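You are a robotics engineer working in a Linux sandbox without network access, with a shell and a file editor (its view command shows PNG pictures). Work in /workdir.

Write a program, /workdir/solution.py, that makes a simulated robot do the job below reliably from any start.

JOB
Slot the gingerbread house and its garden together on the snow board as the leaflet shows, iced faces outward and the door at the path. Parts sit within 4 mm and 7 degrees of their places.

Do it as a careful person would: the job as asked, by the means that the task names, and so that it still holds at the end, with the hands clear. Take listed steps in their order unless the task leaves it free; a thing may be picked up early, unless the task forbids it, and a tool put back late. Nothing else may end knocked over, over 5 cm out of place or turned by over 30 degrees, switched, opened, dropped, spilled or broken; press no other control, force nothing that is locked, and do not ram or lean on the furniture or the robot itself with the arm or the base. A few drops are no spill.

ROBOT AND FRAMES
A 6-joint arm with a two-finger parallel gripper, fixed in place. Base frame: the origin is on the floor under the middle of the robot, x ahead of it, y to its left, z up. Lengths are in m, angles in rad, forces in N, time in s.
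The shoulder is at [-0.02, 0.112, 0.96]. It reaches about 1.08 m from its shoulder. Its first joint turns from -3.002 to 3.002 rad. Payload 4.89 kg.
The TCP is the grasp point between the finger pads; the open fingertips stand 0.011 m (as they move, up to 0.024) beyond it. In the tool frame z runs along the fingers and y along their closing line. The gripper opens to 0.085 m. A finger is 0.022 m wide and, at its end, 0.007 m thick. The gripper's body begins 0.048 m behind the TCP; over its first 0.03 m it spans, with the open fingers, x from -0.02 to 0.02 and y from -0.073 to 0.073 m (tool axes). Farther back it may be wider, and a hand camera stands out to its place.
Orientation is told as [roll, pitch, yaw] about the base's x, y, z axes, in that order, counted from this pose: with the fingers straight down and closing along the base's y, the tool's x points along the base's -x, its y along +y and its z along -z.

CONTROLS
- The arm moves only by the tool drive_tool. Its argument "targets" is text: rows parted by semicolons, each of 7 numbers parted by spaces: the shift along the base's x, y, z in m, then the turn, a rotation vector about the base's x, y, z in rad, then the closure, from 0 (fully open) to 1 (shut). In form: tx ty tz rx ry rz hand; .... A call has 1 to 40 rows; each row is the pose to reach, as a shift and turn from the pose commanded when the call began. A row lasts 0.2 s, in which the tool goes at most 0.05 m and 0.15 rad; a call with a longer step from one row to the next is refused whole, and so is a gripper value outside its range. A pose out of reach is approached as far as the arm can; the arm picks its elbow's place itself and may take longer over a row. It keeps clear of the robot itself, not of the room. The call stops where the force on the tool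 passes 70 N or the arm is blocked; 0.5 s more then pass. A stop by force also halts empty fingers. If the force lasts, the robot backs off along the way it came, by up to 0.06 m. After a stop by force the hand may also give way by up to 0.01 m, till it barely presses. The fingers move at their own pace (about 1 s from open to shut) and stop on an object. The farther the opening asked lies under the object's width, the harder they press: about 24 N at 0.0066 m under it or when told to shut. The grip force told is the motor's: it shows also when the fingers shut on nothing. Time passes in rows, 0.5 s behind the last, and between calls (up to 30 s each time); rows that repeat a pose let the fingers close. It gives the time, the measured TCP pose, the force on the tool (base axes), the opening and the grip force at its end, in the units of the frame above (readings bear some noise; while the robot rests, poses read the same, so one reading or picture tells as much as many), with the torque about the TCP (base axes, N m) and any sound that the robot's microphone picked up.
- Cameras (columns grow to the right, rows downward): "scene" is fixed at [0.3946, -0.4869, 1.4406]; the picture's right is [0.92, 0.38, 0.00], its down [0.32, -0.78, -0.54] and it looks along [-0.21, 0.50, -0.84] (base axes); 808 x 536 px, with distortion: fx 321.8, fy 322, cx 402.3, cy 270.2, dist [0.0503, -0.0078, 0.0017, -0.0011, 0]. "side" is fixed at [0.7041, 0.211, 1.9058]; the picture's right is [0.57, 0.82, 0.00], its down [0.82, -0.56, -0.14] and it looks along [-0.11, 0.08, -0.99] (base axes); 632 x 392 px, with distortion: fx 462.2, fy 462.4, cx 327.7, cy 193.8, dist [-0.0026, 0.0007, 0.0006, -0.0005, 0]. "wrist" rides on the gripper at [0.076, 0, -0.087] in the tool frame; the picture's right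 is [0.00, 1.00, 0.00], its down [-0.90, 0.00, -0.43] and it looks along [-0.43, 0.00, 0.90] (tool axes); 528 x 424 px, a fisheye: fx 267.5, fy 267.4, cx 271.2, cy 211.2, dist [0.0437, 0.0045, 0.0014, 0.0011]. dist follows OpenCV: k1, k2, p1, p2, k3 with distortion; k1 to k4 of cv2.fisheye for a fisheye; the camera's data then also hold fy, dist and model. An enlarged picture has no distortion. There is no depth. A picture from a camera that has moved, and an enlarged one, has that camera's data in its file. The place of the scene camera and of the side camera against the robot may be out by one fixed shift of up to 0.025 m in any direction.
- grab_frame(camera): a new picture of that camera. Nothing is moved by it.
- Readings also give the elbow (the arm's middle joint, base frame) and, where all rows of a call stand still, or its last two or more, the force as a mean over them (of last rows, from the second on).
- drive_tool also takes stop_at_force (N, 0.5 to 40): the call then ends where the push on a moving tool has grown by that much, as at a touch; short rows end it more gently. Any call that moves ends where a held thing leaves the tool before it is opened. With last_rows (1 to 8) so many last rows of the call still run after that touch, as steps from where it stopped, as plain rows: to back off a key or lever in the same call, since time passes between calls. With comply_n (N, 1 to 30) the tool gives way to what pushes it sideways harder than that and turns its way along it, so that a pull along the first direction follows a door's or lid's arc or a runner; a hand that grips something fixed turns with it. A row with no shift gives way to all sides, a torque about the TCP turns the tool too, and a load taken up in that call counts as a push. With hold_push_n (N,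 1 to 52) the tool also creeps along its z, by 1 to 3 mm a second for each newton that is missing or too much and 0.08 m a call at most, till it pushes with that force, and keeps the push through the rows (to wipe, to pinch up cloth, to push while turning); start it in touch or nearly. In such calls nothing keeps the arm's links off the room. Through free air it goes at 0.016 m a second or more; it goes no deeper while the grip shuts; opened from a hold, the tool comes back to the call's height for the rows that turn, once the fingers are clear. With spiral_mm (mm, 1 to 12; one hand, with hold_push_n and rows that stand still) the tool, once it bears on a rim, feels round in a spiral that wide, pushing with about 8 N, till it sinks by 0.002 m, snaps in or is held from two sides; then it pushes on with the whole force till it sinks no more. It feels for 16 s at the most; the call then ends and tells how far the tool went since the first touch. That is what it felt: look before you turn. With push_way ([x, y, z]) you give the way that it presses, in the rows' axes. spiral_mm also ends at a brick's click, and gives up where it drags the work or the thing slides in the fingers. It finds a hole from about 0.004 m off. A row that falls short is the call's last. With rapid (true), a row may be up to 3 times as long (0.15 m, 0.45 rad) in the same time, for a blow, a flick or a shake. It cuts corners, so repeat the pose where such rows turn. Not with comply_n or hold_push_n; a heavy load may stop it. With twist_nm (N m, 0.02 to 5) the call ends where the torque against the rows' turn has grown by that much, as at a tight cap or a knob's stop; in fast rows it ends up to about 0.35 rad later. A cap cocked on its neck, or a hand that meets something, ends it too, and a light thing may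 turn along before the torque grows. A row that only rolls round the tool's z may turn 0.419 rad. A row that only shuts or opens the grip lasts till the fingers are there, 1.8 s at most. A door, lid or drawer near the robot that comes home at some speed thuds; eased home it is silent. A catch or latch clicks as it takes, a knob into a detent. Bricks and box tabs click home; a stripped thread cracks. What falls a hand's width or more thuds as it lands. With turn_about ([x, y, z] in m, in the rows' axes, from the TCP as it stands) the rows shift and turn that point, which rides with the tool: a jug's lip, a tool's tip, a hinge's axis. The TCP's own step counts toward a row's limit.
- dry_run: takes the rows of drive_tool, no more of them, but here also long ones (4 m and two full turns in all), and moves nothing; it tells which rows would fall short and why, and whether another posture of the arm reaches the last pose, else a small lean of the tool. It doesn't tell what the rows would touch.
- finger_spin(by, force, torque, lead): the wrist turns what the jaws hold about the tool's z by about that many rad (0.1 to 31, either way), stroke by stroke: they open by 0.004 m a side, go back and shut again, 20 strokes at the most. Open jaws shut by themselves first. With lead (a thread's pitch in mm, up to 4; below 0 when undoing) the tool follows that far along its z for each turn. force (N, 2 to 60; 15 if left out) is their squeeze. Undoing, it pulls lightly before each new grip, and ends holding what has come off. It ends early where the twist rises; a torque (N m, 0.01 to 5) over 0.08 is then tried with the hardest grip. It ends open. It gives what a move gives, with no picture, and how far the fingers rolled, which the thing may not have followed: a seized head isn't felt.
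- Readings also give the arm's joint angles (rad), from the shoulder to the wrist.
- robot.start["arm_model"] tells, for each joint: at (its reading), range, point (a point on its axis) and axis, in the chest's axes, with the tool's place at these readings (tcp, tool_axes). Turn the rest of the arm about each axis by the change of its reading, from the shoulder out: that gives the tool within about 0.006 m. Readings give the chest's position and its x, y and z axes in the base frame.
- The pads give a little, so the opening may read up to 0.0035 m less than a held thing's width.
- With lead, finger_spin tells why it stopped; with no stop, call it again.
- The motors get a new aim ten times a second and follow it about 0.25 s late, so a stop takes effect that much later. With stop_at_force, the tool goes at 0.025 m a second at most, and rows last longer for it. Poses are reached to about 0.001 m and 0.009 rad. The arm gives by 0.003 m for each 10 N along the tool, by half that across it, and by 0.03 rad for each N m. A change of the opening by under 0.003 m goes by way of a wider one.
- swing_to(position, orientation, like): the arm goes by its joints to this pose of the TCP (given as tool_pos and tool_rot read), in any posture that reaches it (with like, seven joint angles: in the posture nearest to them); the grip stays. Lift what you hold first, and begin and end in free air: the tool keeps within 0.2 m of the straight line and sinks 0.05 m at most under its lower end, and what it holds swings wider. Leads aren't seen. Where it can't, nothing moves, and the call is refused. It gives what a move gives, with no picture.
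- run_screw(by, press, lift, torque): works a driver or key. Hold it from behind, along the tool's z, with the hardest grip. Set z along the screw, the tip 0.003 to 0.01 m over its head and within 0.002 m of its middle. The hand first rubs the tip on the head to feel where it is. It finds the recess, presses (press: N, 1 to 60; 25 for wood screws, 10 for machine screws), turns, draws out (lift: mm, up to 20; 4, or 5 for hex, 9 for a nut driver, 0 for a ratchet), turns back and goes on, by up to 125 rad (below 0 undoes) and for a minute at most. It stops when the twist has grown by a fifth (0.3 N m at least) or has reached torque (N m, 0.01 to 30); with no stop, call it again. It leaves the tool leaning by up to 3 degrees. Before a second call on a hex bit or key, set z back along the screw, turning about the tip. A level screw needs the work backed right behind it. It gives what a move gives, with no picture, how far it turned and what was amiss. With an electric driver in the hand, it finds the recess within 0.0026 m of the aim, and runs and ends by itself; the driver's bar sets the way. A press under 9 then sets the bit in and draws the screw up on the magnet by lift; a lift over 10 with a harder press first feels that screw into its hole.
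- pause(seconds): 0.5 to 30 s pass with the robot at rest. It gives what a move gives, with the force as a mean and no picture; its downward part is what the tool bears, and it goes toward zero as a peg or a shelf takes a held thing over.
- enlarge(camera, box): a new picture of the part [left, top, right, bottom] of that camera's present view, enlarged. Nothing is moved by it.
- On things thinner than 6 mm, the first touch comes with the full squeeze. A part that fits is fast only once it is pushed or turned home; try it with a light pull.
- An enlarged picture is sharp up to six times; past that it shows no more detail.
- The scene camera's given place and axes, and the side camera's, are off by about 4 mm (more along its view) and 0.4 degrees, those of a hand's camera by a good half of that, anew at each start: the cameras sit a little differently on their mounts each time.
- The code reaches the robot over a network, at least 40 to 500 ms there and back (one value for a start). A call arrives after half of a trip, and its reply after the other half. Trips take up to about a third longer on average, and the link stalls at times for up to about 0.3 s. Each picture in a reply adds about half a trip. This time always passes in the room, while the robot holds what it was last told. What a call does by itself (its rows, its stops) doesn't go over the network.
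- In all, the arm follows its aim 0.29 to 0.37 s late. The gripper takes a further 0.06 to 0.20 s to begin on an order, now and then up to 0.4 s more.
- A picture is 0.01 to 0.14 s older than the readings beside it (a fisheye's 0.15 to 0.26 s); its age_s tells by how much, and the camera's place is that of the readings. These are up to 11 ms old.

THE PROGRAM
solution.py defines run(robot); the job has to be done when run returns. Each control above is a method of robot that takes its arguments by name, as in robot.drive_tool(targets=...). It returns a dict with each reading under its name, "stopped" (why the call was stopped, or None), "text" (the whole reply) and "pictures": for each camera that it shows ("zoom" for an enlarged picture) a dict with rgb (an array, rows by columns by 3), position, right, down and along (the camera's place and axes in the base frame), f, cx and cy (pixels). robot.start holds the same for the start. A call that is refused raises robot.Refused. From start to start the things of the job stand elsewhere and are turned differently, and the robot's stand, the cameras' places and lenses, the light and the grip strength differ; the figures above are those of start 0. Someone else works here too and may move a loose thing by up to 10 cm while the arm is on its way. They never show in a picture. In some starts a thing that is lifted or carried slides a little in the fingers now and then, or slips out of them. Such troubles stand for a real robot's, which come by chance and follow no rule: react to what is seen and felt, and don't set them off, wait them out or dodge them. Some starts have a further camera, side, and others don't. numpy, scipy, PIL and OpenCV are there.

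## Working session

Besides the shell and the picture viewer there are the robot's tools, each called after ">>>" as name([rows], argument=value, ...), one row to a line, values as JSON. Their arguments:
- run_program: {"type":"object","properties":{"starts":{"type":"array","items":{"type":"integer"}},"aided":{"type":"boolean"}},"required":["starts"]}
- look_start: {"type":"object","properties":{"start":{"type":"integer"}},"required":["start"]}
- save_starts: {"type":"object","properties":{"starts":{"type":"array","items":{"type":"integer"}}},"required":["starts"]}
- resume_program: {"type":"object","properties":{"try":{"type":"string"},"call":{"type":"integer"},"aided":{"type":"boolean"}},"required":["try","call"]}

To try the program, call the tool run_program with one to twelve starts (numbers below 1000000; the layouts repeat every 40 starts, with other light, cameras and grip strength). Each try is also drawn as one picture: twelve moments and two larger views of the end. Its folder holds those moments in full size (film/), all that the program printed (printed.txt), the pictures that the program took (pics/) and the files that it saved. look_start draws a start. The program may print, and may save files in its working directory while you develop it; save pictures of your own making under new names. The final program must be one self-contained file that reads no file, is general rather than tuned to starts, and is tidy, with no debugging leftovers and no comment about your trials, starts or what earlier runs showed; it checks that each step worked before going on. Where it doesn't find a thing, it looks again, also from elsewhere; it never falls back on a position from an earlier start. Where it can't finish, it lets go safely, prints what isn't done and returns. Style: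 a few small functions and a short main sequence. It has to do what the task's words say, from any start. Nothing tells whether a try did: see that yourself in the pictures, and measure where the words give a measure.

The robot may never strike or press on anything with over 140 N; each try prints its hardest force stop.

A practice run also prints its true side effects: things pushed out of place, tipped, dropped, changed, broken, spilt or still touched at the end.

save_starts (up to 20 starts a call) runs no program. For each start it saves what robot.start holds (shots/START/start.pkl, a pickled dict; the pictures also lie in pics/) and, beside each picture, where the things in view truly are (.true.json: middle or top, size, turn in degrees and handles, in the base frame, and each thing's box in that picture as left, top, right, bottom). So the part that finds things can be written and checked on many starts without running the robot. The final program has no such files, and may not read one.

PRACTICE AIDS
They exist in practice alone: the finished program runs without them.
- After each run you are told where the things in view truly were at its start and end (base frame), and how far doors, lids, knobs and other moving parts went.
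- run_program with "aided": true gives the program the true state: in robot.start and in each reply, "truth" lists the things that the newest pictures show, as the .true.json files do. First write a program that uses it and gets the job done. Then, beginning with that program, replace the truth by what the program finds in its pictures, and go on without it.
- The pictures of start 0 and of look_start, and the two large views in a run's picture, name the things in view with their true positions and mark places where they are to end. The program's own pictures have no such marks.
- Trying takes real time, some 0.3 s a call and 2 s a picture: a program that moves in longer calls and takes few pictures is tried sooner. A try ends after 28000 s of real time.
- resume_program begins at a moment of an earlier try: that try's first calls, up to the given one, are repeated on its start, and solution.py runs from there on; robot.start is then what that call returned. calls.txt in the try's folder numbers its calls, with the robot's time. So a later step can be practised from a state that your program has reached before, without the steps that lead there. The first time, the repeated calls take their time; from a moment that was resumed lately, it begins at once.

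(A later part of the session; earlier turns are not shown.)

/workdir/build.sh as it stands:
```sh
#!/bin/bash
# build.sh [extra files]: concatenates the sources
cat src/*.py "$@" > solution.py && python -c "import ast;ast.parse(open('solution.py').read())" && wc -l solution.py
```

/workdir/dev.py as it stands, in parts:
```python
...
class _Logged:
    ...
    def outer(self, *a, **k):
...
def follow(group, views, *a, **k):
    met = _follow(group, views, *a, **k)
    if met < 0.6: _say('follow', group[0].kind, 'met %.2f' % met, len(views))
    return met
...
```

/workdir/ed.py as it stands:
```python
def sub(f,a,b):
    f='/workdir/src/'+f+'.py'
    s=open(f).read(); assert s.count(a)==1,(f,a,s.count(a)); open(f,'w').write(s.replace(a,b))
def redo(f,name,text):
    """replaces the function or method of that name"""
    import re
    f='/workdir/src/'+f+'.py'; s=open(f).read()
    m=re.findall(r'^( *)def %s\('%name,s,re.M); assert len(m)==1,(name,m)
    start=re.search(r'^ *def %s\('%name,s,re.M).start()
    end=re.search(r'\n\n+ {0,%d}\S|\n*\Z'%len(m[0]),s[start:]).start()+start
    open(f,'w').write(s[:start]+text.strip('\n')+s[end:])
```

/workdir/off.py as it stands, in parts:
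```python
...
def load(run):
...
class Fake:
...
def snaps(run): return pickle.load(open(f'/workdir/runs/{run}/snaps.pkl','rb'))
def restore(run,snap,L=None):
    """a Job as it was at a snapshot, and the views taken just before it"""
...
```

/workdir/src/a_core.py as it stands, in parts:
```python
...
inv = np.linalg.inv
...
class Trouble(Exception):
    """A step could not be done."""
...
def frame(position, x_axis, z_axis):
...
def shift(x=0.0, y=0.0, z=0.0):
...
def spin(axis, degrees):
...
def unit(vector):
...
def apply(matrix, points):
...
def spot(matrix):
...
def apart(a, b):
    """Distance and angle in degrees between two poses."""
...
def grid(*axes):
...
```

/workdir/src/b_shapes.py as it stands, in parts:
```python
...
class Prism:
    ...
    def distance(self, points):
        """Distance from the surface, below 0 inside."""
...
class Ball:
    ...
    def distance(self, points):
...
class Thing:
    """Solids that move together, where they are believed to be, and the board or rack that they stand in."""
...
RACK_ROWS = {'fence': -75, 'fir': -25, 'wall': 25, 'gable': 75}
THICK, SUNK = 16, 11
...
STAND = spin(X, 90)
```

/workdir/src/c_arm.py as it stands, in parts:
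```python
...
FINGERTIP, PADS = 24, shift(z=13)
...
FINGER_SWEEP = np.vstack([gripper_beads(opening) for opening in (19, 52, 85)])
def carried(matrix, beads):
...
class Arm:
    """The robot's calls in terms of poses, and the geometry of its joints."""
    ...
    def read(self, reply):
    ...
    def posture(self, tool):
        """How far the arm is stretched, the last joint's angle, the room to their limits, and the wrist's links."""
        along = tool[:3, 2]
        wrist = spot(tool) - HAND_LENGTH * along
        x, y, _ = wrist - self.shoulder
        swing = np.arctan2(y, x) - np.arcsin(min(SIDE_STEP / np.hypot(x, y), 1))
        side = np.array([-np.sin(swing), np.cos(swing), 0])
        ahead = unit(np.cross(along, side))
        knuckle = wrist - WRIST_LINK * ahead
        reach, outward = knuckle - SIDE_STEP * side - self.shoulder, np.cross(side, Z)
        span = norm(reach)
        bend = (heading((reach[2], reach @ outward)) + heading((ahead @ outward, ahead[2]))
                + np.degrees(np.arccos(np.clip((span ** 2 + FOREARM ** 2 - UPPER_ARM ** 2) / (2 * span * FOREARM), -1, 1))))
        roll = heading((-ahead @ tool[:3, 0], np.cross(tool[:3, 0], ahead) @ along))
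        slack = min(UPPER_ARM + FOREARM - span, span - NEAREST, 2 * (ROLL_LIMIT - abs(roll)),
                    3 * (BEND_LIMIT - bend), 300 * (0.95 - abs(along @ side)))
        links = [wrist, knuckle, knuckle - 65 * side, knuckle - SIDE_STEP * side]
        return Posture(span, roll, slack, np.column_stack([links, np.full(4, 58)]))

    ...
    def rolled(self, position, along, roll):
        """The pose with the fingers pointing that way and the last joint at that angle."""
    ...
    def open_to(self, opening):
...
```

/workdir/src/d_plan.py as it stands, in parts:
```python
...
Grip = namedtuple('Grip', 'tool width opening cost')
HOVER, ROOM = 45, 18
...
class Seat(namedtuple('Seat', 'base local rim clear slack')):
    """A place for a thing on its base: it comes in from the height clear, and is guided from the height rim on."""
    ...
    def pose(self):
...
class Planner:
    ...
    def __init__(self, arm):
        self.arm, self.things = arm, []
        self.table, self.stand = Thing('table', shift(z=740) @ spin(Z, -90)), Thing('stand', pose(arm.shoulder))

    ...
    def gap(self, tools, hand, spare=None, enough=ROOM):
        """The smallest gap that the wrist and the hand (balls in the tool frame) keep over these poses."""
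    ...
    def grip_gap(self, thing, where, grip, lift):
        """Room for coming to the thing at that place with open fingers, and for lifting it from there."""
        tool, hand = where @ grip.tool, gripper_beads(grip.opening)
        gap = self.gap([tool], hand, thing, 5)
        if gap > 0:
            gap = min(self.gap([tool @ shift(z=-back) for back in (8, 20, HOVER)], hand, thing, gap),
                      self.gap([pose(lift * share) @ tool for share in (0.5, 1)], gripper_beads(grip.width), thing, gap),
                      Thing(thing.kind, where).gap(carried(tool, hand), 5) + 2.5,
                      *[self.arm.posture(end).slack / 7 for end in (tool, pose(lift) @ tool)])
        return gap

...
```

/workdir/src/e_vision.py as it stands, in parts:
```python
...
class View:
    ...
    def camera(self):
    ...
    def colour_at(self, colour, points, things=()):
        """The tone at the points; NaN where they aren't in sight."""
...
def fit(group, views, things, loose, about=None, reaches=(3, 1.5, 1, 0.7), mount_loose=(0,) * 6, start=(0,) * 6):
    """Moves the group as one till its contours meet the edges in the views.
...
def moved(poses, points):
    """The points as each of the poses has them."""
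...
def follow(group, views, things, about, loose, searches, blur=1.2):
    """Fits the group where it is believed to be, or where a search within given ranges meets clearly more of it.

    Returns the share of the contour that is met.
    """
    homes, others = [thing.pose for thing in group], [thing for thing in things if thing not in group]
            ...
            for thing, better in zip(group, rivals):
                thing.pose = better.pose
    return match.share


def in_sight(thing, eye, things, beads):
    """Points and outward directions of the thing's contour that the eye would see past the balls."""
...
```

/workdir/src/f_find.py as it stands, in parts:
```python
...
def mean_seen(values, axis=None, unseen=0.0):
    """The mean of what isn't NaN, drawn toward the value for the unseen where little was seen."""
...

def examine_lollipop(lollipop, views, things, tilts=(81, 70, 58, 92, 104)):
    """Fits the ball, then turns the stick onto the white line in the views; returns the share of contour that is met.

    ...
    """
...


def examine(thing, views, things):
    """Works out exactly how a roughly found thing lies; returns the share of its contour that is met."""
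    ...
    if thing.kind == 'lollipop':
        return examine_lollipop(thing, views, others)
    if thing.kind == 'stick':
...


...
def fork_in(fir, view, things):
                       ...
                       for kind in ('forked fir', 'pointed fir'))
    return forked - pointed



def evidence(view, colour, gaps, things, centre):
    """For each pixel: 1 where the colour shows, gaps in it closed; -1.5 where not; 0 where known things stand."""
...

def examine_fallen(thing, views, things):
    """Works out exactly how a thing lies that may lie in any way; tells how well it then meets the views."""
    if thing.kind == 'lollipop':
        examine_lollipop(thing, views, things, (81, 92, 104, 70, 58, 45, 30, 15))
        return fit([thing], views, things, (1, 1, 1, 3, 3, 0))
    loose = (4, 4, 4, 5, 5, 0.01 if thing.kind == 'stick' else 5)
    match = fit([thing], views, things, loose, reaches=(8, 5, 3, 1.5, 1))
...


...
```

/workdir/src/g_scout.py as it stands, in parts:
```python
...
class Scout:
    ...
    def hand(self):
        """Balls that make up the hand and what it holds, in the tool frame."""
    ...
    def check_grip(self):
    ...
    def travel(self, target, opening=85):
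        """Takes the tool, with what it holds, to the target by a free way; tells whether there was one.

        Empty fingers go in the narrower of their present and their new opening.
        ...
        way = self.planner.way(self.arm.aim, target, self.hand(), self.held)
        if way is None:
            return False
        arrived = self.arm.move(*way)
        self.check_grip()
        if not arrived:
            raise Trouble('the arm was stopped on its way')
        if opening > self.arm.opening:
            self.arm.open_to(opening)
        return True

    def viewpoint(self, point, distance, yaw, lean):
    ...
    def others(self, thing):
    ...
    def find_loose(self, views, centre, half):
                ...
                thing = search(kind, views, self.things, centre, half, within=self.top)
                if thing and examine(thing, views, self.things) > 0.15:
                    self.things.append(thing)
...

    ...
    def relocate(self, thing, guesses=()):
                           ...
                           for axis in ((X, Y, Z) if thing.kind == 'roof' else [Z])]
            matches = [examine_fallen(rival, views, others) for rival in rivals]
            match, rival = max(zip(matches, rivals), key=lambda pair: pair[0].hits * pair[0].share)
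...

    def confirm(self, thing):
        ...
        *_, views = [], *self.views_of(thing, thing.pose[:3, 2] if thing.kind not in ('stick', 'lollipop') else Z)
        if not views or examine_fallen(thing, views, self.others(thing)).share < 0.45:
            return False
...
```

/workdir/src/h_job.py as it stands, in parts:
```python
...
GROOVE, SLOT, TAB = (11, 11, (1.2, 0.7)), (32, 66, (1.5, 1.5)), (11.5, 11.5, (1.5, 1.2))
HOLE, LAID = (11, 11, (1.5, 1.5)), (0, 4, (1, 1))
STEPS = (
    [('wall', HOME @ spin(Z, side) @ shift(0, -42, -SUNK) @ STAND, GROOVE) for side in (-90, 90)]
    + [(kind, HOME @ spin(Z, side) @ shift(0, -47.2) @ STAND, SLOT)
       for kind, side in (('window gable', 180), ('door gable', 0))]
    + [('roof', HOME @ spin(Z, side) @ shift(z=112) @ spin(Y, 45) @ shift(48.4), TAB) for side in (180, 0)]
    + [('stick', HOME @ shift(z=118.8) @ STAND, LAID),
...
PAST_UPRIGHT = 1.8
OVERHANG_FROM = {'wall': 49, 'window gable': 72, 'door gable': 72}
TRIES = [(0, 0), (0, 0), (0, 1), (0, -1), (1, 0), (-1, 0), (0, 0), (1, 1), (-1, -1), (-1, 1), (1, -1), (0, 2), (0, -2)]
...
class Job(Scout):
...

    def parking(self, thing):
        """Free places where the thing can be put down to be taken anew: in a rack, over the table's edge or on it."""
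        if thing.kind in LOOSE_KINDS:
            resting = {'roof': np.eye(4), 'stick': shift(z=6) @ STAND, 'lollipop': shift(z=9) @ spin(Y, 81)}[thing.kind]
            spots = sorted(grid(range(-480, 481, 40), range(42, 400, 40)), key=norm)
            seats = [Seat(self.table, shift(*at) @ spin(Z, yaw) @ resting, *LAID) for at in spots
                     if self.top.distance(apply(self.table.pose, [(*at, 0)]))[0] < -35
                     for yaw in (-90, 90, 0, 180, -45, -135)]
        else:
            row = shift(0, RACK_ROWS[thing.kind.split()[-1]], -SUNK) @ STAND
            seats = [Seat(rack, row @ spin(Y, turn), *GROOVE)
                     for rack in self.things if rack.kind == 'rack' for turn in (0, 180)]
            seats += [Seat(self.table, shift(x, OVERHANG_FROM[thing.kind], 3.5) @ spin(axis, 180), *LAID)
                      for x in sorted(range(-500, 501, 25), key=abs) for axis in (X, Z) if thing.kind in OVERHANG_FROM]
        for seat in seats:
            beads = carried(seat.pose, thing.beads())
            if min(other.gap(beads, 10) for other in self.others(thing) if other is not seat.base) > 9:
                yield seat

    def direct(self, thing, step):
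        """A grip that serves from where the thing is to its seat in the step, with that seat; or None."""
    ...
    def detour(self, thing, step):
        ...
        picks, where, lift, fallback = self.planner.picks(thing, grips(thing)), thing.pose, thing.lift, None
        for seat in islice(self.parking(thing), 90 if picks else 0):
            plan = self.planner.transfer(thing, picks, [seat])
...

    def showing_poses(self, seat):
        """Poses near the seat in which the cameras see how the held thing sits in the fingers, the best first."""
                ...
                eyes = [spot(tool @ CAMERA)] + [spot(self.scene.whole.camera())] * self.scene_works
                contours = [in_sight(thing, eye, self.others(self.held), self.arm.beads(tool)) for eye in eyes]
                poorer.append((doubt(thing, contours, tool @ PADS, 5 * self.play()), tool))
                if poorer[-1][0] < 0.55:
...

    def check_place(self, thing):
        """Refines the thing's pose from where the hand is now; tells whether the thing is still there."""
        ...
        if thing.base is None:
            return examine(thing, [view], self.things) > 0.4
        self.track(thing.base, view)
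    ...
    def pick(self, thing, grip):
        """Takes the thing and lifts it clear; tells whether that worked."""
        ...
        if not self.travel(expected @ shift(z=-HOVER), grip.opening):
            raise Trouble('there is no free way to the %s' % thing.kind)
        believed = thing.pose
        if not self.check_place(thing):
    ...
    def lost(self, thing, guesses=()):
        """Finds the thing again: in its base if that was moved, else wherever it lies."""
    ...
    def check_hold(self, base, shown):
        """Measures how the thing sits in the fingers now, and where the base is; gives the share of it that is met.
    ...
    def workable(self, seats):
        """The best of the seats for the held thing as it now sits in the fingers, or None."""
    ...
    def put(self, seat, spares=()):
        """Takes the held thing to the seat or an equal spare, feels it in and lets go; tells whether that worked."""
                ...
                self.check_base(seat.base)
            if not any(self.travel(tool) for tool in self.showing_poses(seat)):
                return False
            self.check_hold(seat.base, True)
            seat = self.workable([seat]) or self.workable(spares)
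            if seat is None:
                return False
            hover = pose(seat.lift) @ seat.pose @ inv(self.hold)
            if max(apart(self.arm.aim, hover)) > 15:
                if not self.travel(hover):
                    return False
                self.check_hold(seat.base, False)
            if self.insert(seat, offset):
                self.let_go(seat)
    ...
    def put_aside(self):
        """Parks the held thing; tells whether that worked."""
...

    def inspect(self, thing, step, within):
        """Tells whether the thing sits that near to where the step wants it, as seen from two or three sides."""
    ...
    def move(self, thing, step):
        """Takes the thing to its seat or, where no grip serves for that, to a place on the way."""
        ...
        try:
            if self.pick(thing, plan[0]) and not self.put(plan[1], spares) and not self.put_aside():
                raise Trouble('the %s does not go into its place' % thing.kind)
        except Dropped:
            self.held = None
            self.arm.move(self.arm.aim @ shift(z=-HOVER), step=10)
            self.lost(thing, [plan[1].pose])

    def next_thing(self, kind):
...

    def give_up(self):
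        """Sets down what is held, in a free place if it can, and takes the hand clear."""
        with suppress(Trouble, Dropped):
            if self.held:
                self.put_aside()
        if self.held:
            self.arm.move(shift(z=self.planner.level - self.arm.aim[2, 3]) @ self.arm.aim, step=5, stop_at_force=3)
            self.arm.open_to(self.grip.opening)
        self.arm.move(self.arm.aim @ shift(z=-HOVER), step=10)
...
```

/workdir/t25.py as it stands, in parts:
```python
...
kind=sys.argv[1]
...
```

```bash
cd /workdir; cp -r src src_021; python - <<'E'
from ed import *
sub('c_arm',"300 * (0.95 - abs(along @ side)))","300 * (0.95 - along @ side), 300 * (0.82 + along @ side))")
# barred poses
sub('d_plan',"self.arm, self.things = arm, []","self.arm, self.things, self.barred = arm, [], []")
sub('d_plan',"""        gap = self.gap([tool], hand, thing, 5)
        if gap > 0:""","""        gap = self.gap([tool], hand, thing, 5) if all(max(apart(tool, bar)) > 12 for bar in self.barred) else -np.inf
        if gap > 0:""")
sub('e_vision',"""    Returns the share of the contour that is met.
    \"\"\"""","""    Tells how much of the contour is then met.
    \"\"\"""")
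sub('e_vision',"""                thing.pose = better.pose
    return match.share""","""                thing.pose = better.pose
    return match""")
redo('f_find','examine_lollipop','''
def examine_lollipop(lollipop, views, things, table=None):
    """Fits the ball, then turns the stick onto the white line in the views; tells how well it then meets them.

    On the snow board the line shows only by its shaded sides. Given a table, the stick has to rest on something.
    """
    ball = Thing('ball', pose(spot(lollipop.pose)))
    fit([ball], views, things, (6, 6, 3 if len(views) > 1 else 0.3, 0, 0, 0), reaches=(6, 3))
    options = np.array([ball.pose @ spin(Z, yaw) @ spin(Y, tilt) for yaw, tilt in grid(range(0, 360, 2), range(0, 160, 3))])
    lines, contrasts = moved(options, grid([0], [0], np.arange(-12, -46, -3))), []
    if table:
        gaps = np.min([thing.distance(lines.reshape(-1, 3), 9) for thing in (table, *things)], 0)
        resting = abs(gaps.reshape(len(lines), -1).min(1) - 1.8) < 1.8
        options, lines = (options[resting], lines[resting]) if resting.any() else (options, lines)
    for view in views:
        across = unit(np.cross(lines[:, :1] - lines[:, 1:2], lines - spot(view.camera())))
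        white, bright = (view.colour_at(colour, lines + np.multiply.outer((0, width, -width), across), things)
                         for colour, width in (('white', 4.5), ('snow', 2.3)))
        contrasts.append(white[0] - white[1:].mean(0) + 2 * (bright[0] - bright[1:].max(0)))
    lollipop.pose = options[np.argmax(mean_seen(contrasts, 0).mean(1))]
    return fit([lollipop], views, things, (2, 2, 2, 4, 4, 0), reaches=(3, 1.5, 1))
''')
sub('f_find',"def examine(thing, views, things):","def examine(thing, views, things, table):")
sub('f_find',"return examine_lollipop(thing, views, others)","return examine_lollipop(thing, views, others, table).share")
sub('f_find',"def examine_fallen(thing, views, things):","def examine_fallen(thing, views, things, table):")
sub('f_find',"""        examine_lollipop(thing, views, things, (81, 92, 104, 70, 58, 45, 30, 15))
        return fit([thing], views, things, (1, 1, 1, 3, 3, 0))
""","""        return examine_lollipop(thing, views, things, table)
""")
sub('f_find',"    return forked - pointed\n\n\n\n","    return forked - pointed\n\n\n")
sub('g_scout',"examine(thing, views, self.things) > 0.15","examine(thing, views, self.things, self.table) > 0.15")
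sub('g_scout',"examine_fallen(rival, views, others)","examine_fallen(rival, views, others, self.table)")
sub('g_scout',"examine_fallen(thing, views, self.others(thing))","examine_fallen(thing, views, self.others(thing), self.table)")
sub('g_scout','''        """Takes the tool, with what it holds, to the target by a free way; tells whether there was one.
''','''        """Takes the tool, with what it holds, to the target by a free way; tells whether it got there.
''')
sub('g_scout',"""        if way is None:
            return False
        arrived = self.arm.move(*way)
        self.check_grip()
        if not arrived:
            raise Trouble('the arm was stopped on its way')
        if opening > self.arm.opening:
            self.arm.open_to(opening)
        return True
""","""        arrived = way is not None and self.arm.move(*way)
        self.check_grip()
        if arrived and opening > self.arm.opening:
            self.arm.open_to(opening)
        return arrived
""")
sub('h_job',"return examine(thing, [view], self.things) > 0.4","return examine(thing, [view], self.things, self.table) > 0.4")
sub('h_job',"""            raise Trouble('there is no free way to the %s' % thing.kind)
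""","""            self.planner.barred.append(expected)
            return False
""")
E
grep -n "follow(" src/*.py
```

```text
src/e_vision.py:247:def follow(group, views, things, about, loose, searches, blur=1.2):
src/g_scout.py:231:        follow(group, views, self.things, base.pose, (1, 1, 0, 0, 0, 0.5), [(110, 110, 0, 0, 0, 25)], 5)
src/h_job.py:183:        share = follow([thing], views, self.things, tool @ PADS, loose if shown else np.minimum(loose, 0.4), searches)
src/h_job.py:272:                share = follow([thing], views, self.things, about, loose, [ranges])
```

```bash
cd /workdir; python - <<'E'
from ed import *
redo('h_job','parking','''
    def parking(self, thing):
        """Free places where the thing can be put down to be taken anew: in a rack, over the table's edge or on it."""
        seats = [Seat(rack, shift(0, y, -SUNK) @ STAND @ spin(Y, turn), *GROOVE)
                 for rack, (row, y), turn in product(self.things, RACK_ROWS.items(), (0, 180))
                 if rack.kind == 'rack' and thing.kind.endswith(row)]
        seats += [Seat(self.table, shift(x, OVERHANG_FROM[thing.kind], 3.5) @ spin(axis, 180), *LAID)
                  for x in sorted(range(-500, 501, 25), key=abs) for axis in (X, Z) if thing.kind in OVERHANG_FROM]
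        lying = (Seat(self.table, pose(at) @ spin(Z, yaw) @ resting, *LAID) for at in self.table_spots()
                 for yaw in (-90, 90, 0, 180, -45, -135) for resting in RESTING.get(thing.kind, FLAT))
        for seat in chain(seats, lying):
            beads = carried(seat.pose, thing.beads())
            if min(other.gap(beads, 10) for other in self.others(thing) if other is not seat.base) > 9:
                yield seat

    def table_spots(self):
        """Points on the table, in its frame, from the middle of its near edge outward."""
        spots = np.array(sorted(grid(range(-480, 481, 40), range(42, 400, 40), [0]), key=norm))
        return spots[self.top.distance(apply(self.table.pose, spots)) < -35]
''')
sub('h_job',"OVERHANG_FROM = {","""RESTING = {'roof': [np.eye(4)], 'stick': [shift(z=6) @ STAND], 'lollipop': [shift(z=9) @ spin(Y, 81)]}
FLAT = [shift(0, -35, 3.5) @ spin(Y, face) for face in (0, 180)]
OVERHANG_FROM = {""")
sub('h_job',"islice(self.parking(thing), 90 if picks else 0)","islice(self.parking(thing), 150 if picks else 0)")
sub('h_job',"""                contours = [in_sight(thing, eye, self.others(self.held), self.arm.beads(tool)) for eye in eyes]
""","""                contours = [self.against_table(eye, *in_sight(thing, eye, self.others(self.held), self.arm.beads(tool)))
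                            for eye in eyes]
""")
sub('h_job','''    def showing_poses(self, seat):''','''    def against_table(self, eye, points, outward):
        """That part of a contour behind which the eye sees the table rather than the room."""
        behind = eye + (points - eye) * (eye[2] - self.planner.level) / np.maximum(eye[2] - points[:, 2:], 1)
        backed = self.top.distance(behind * (1, 1, 0) + self.planner.level * Z) < 0
        return points[backed], outward[backed]

    def showing_poses(self, seat):''')
sub('h_job','''    def check_place(self, thing):''','''    def show(self, seat):
        """Measures how the held thing sits, in up to three showing poses; tells whether one could be reached."""
        shares = []
        for tool in self.showing_poses(seat):
            if self.travel(tool):
                shares.append(self.check_hold(seat.base, True))
                if shares[-1] > 0.5 or len(shares) == 3:
                    break
        return bool(shares)

    def check_place(self, thing):''')
sub('h_job',"""        share = follow([thing], views, self.things, tool @ PADS, loose if shown else np.minimum(loose, 0.4), searches)
        if shown and share < 0.5 and thing.kind == 'lollipop':
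            thing.pose = tool @ self.first_hold
            share = examine_lollipop(thing, views, self.others(thing), range(0, 180, 5))
        self.hold = inv(tool) @ thing.pose
        return share
""","""        match = follow([thing], views, self.things, tool @ PADS, loose if shown else np.minimum(loose, 0.4), searches)
        if shown and thing.kind == 'lollipop':
            rival = Thing(thing.kind, thing.pose)
            if match.share < 0.6 and examine_lollipop(rival, views, self.others(thing)).hits > 1.2 * match.hits:
                thing.pose = rival.pose
            thing.pose = frame(spot(thing.pose), (tool @ self.first_hold)[:3, 0], thing.pose[:3, 2])
        self.hold = inv(tool) @ thing.pose
        return match.share
""")
sub('h_job',"share = follow([thing], views, self.things, about, loose, [ranges])","share = follow([thing], views, self.things, about, loose, [ranges]).share")
sub('h_job',"""            if not any(self.travel(tool) for tool in self.showing_poses(seat)):
                return False
            self.check_hold(seat.base, True)
            seat = self.workable([seat]) or self.workable(spares)
            if seat is None:
                return False
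""","""            seat = self.show(seat) and (self.workable([seat]) or self.workable(spares))
            if not seat:
                return False
""")
sub('h_job',"""                if not self.travel(hover):
                    return False
""","""                if not self.travel(hover):
                    self.planner.barred.append(seat.pose @ inv(self.hold))
                    return False
""")
sub('h_job','''    def inspect(self, thing, step, within):''','''    def set_down(self):
        """Lowers the held thing, however it hangs, till it touches a free part of the table, and lets go."""
        for at in apply(self.table.pose, self.table_spots()):
            tools = [self.arm.rolled(at + height * Z, -Z, 0) for height in (160, 100, 40)]
            beads = np.vstack([carried(tool, self.hand()) for tool in tools])
            free = min(other.gap(beads, 30) for other in self.others(self.held)) > 29
            if free and self.planner.gap(tools[::2], FINGER_SWEEP) > 0 and self.travel(tools[0]):
                break
        self.arm.move(shift(z=self.planner.level - self.arm.aim[2, 3]) @ self.arm.aim, step=5, stop_at_force=3)
        self.held.pose, self.held = self.arm.pose @ self.hold, None
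        self.arm.open_to(self.grip.opening)

    def inspect(self, thing, step, within):''')
sub('h_job',"""            if self.pick(thing, plan[0]) and not self.put(plan[1], spares) and not self.put_aside():
                raise Trouble('the %s does not go into its place' % thing.kind)
        except Dropped:
            self.held = None
            self.arm.move(self.arm.aim @ shift(z=-HOVER), step=10)
            self.lost(thing, [plan[1].pose])
""","""            if not self.pick(thing, plan[0]) or self.put(plan[1], spares) or self.put_aside():
                return
            self.set_down()
        except Dropped:
            self.held = None
        self.arm.move(self.arm.aim @ shift(z=-HOVER), step=10)
        self.lost(thing, [plan[1].pose])
""")
redo('h_job','give_up','''
    def give_up(self):
        """Puts down what is held, in a free place, and takes the hand clear."""
        with suppress(Dropped):
            if self.held and not self.put_aside():
                self.set_down()
        self.arm.move(self.arm.aim @ shift(z=-HOVER), step=10)
''')
E
sed -i "s/    if met < 0.6: _say('follow', group\[0\].kind, 'met %.2f' % met, len(views))/    if met.share < 0.6: _say('follow', group[0].kind, 'met %.2f' % met.share, len(views))/" dev.py
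python t25.py lollipop 021_start4 021_start10 021_start1 | head -24
```

```text
start4 399 S met 0.64 [-0.   0.9 -0.3] [ 0.6 11.1  0.1] err [-0.8  2.8  0.3] tilt 17 1.8s board [-0.2 -0.3]
start4 402   met 0.81 [-0.   0.9 -0.2] [ 0.7 11.1  0.1] err [-0.9  2.2  0.7] tilt 16 1.2s board [-0.3 -0.6]
start4 412   met 0.64 [-0.1  0.9 -0.2] [ 0.6 11.2  0.1] err [-0.2  2.4 -0. ] tilt 17 0.9s board [-0.3 -0.5]
start4 415   met 0.85 [-0.1  1.  -0.2] [ 0.5 11.2  0.1] err [-0.7  2.9  0.3] tilt 17 1.1s board [-0.3 -0.3]
start4 421   met 0.87 [-0.1  1.  -0.1] [ 0.5 11.2  0.1] err [ 0.1  3.4 -0.2] tilt 19 0.9s board [-0.1 -0.5]
start4 425   met 0.62 [-0.   1.2 -0. ] [ 1.3 11.3  0.1] err [-0.8  2.7  0.1] tilt 20 1.1s board [-0.2 -0.2]
start4 428   met 0.80 [-0.   1.2 -0. ] [ 1.3 11.3  0. ] err [0.  3.  0.1] tilt 20 1.2s board [-0.2 -0.5]
start4 443   met 0.62 [-0.   1.2 -0. ] [ 1.5 11.3  0. ] err [-0.4  3.3 -0.1] tilt 20 1.2s board [-0.1 -0.3]
start4 446   met 0.82 [ 0.1  1.2 -0. ] [ 1.5 11.3 -0. ] err [-0.2  3.6 -0.7] tilt 20 0.8s board [-0.2 -0.5]
start4 456   met 0.62 [ 0.   1.2 -0. ] [ 1.6 11.4 -0. ] err [-0.8  2.9 -0.3] tilt 20 1.1s board [-0.3 -0.3]
start4 459   met 0.81 [0.  1.2 0. ] [ 1.6 11.3 -0. ] err [-0.1  3.2 -0.3] tilt 20 1.1s board [-0.2 -0.5]
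start4 469   met 0.61 [-0.1  1.2  0. ] [ 1.7 11.4 -0.1] err [-0.3  3.9 -0. ] tilt 20 1.1s board [-0.3 -0.2]
start4 472   met 0.83 [0.  1.2 0. ] [ 1.7 11.4 -0.1] err [-0.   3.  -0.7] tilt 20 0.8s board [-0.1 -0.4]
start4 481   met 0.79 [0.2 1.3 0.2] [ 1.8 11.4 -0.1] err [ 0.4  3.8 -0.7] tilt 22 1.0s board [-0.  -0.5]
start4 485   met 0.51 [0.2 1.5 0.3] [ 2.6 11.4 -0.1] err [-0.3  4.  -1.1] tilt 22 1.2s board [-0.2 -0.3]
start4 488   met 0.84 [0.  1.4 0.3] [ 2.6 11.4 -0.1] err [-0.3  3.7 -0.8] tilt 23 1.1s board [-0.1 -0.6]
start4 503   met 0.60 [0.  1.5 0.3] [ 3.2 11.5 -0.2] err [-0.7  4.  -0.9] tilt 23 0.9s board [-0.3 -0.2]
start4 506   met 0.83 [0.1 1.4 0.3] [ 3.2 11.4 -0.2] err [-0.4  3.5 -0.2] tilt 23 0.8s board [-0.1 -0.6]
start4 512   met 0.72 [0.2 1.5 0.5] [ 3.3 11.4 -0.2] err [ 0.1  4.7 -0.9] tilt 25 1.0s board [-0.1 -0.5]
start4 516   met 0.44 [0.2 1.6 0.6] [ 3.8 11.4 -0.3] err [-0.   5.  -1.2] tilt 25 0.8s board [-0.2 -0.4]
start4 519   met 0.75 [0.2 1.7 0.6] [ 4.  11.4 -0.3] err [-1.2  5.3 -0.9] tilt 20 0.8s board [-0.1 -0.5]
start4 528   met 0.81 [0.2 1.6 0.6] [ 4.1 11.4 -0.4] err [-0.7  5.4 -0.8] tilt 21 0.8s board [-0.1 -0.3]
start4 532   met 0.67 [0.2 1.7 0.6] [ 4.7 11.5 -0.4] err [ 2.9  4.9 -0.8] tilt 21 0.9s board [-0.3  0.4]
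start4 535   met 0.80 [0.3 1.6 0.6] [ 4.8 11.4 -0.4] err [-0.6  4.7 -1.1] tilt 20 1.0s board [-0.2 -0.4]
```

```bash
cd /workdir; cat > t36.py <<'E'
exec(open('off.py').read())
for run,call in (('021_start4',399),('021_start9',436),('021_start10',471),('018_start3',None),('018_start6',None)):
    L=load(run); S=snaps(run)
    s=[s for s in S if s['label']=='check_hold' and (s['call']==call or call is None and s['things'][s['held']][0]=='lollipop')][0]
    job,V=restore(run,s,L); t=job.held
    if run=='021_start10':
        a=Arm(Fake(L)); a.read(L[467][2]); place=[s for s in S if s['label']=='check_place' and s['call']<467][-1]
        job.hold=inv(a.pose)@place['things'][s['held']][1]
    job.grip=Grip(None,18,28,0); seat=job.workable(job.seats(STEPS[9]))
    vals=[]; old=doubt
    def doubt(th,c,*a):
        d=old(th,c,*a); vals.append('%.2f(%d,%d)'%(d,len(c[0][0]),len(c[1][0]))); return d
    t0=time.process_time(); list(job.showing_poses(seat)); doubt=old
    print(run,len(vals),'%.1fs'%(time.process_time()-t0),' '.join(vals))
E
python t36.py
```

```text
021_start4 23 1.0s 1.39(99,54) 0.82(143,56) 0.73(147,112) 2.09(26,43) 1.00(25,99) 4.10(128,56) 0.74(114,97) 1.65(142,0) 0.89(93,19) 0.84(151,38) 0.87(151,30) 0.85(149,42) 1.08(113,43) 4.49(67,13) 1.17(151,112) 5.30(64,1) 1.55(151,0) 5.24(64,40) 1.19(151,113) 4.42(71,0) 1.19(151,54) 0.95(102,16) 0.87(151,59)
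021_start9 19 0.9s 4.45(40,44) 0.96(48,121) 2.43(0,139) 2.70(0,142) 2.37(47,24) 1.72(79,46) 1.14(150,47) 4.49(103,64) 1.76(112,64) 0.86(102,76) 1.07(117,77) 3.71(60,103) 0.98(150,109) 2.82(60,135) 1.29(150,137) 3.15(63,57) 0.95(150,102) 4.84(60,31) 0.81(150,77)
021_start10 18 0.8s 4.20(12,36) 3.89(56,32) 4.41(76,0) 3.94(46,34) 1.45(89,23) 1.23(133,83) 4.44(78,35) 1.45(150,67) 2.64(62,42) 1.15(150,121) 2.72(69,1) 1.06(150,72) 1.99(75,19) 0.97(150,35) 1.44(91,51) 0.88(150,90) 1.10(107,70) 1.79(106,47)Traceback (most recent call last):
  File "/workdir/t36.py", line 4, in <module>
    s=[s for s in S if s['label']=='check_hold' and (s['call']==call or call is None and s['things'][s['held']][0]=='lollipop')][0]
      ~~~~~~~~~~~~~~~~~~~~~~~~~~~~~~~~~~~~~~~~~~~~~~~~~~~~~~~~~~~~~~~~~~~~~~~~~~~~~~~~~~~~~~~~~~~~~~~~~~~~~~~~~~~~~~~~~~~~~~~~~~^^^
IndexError: list index out of range
```

```bash
cd /workdir; ./build.sh dev.py; python -m pyflakes solution.py 2>&1 | head
```

```text
1850 solution.py
python3.13: No module named pyflakes
```

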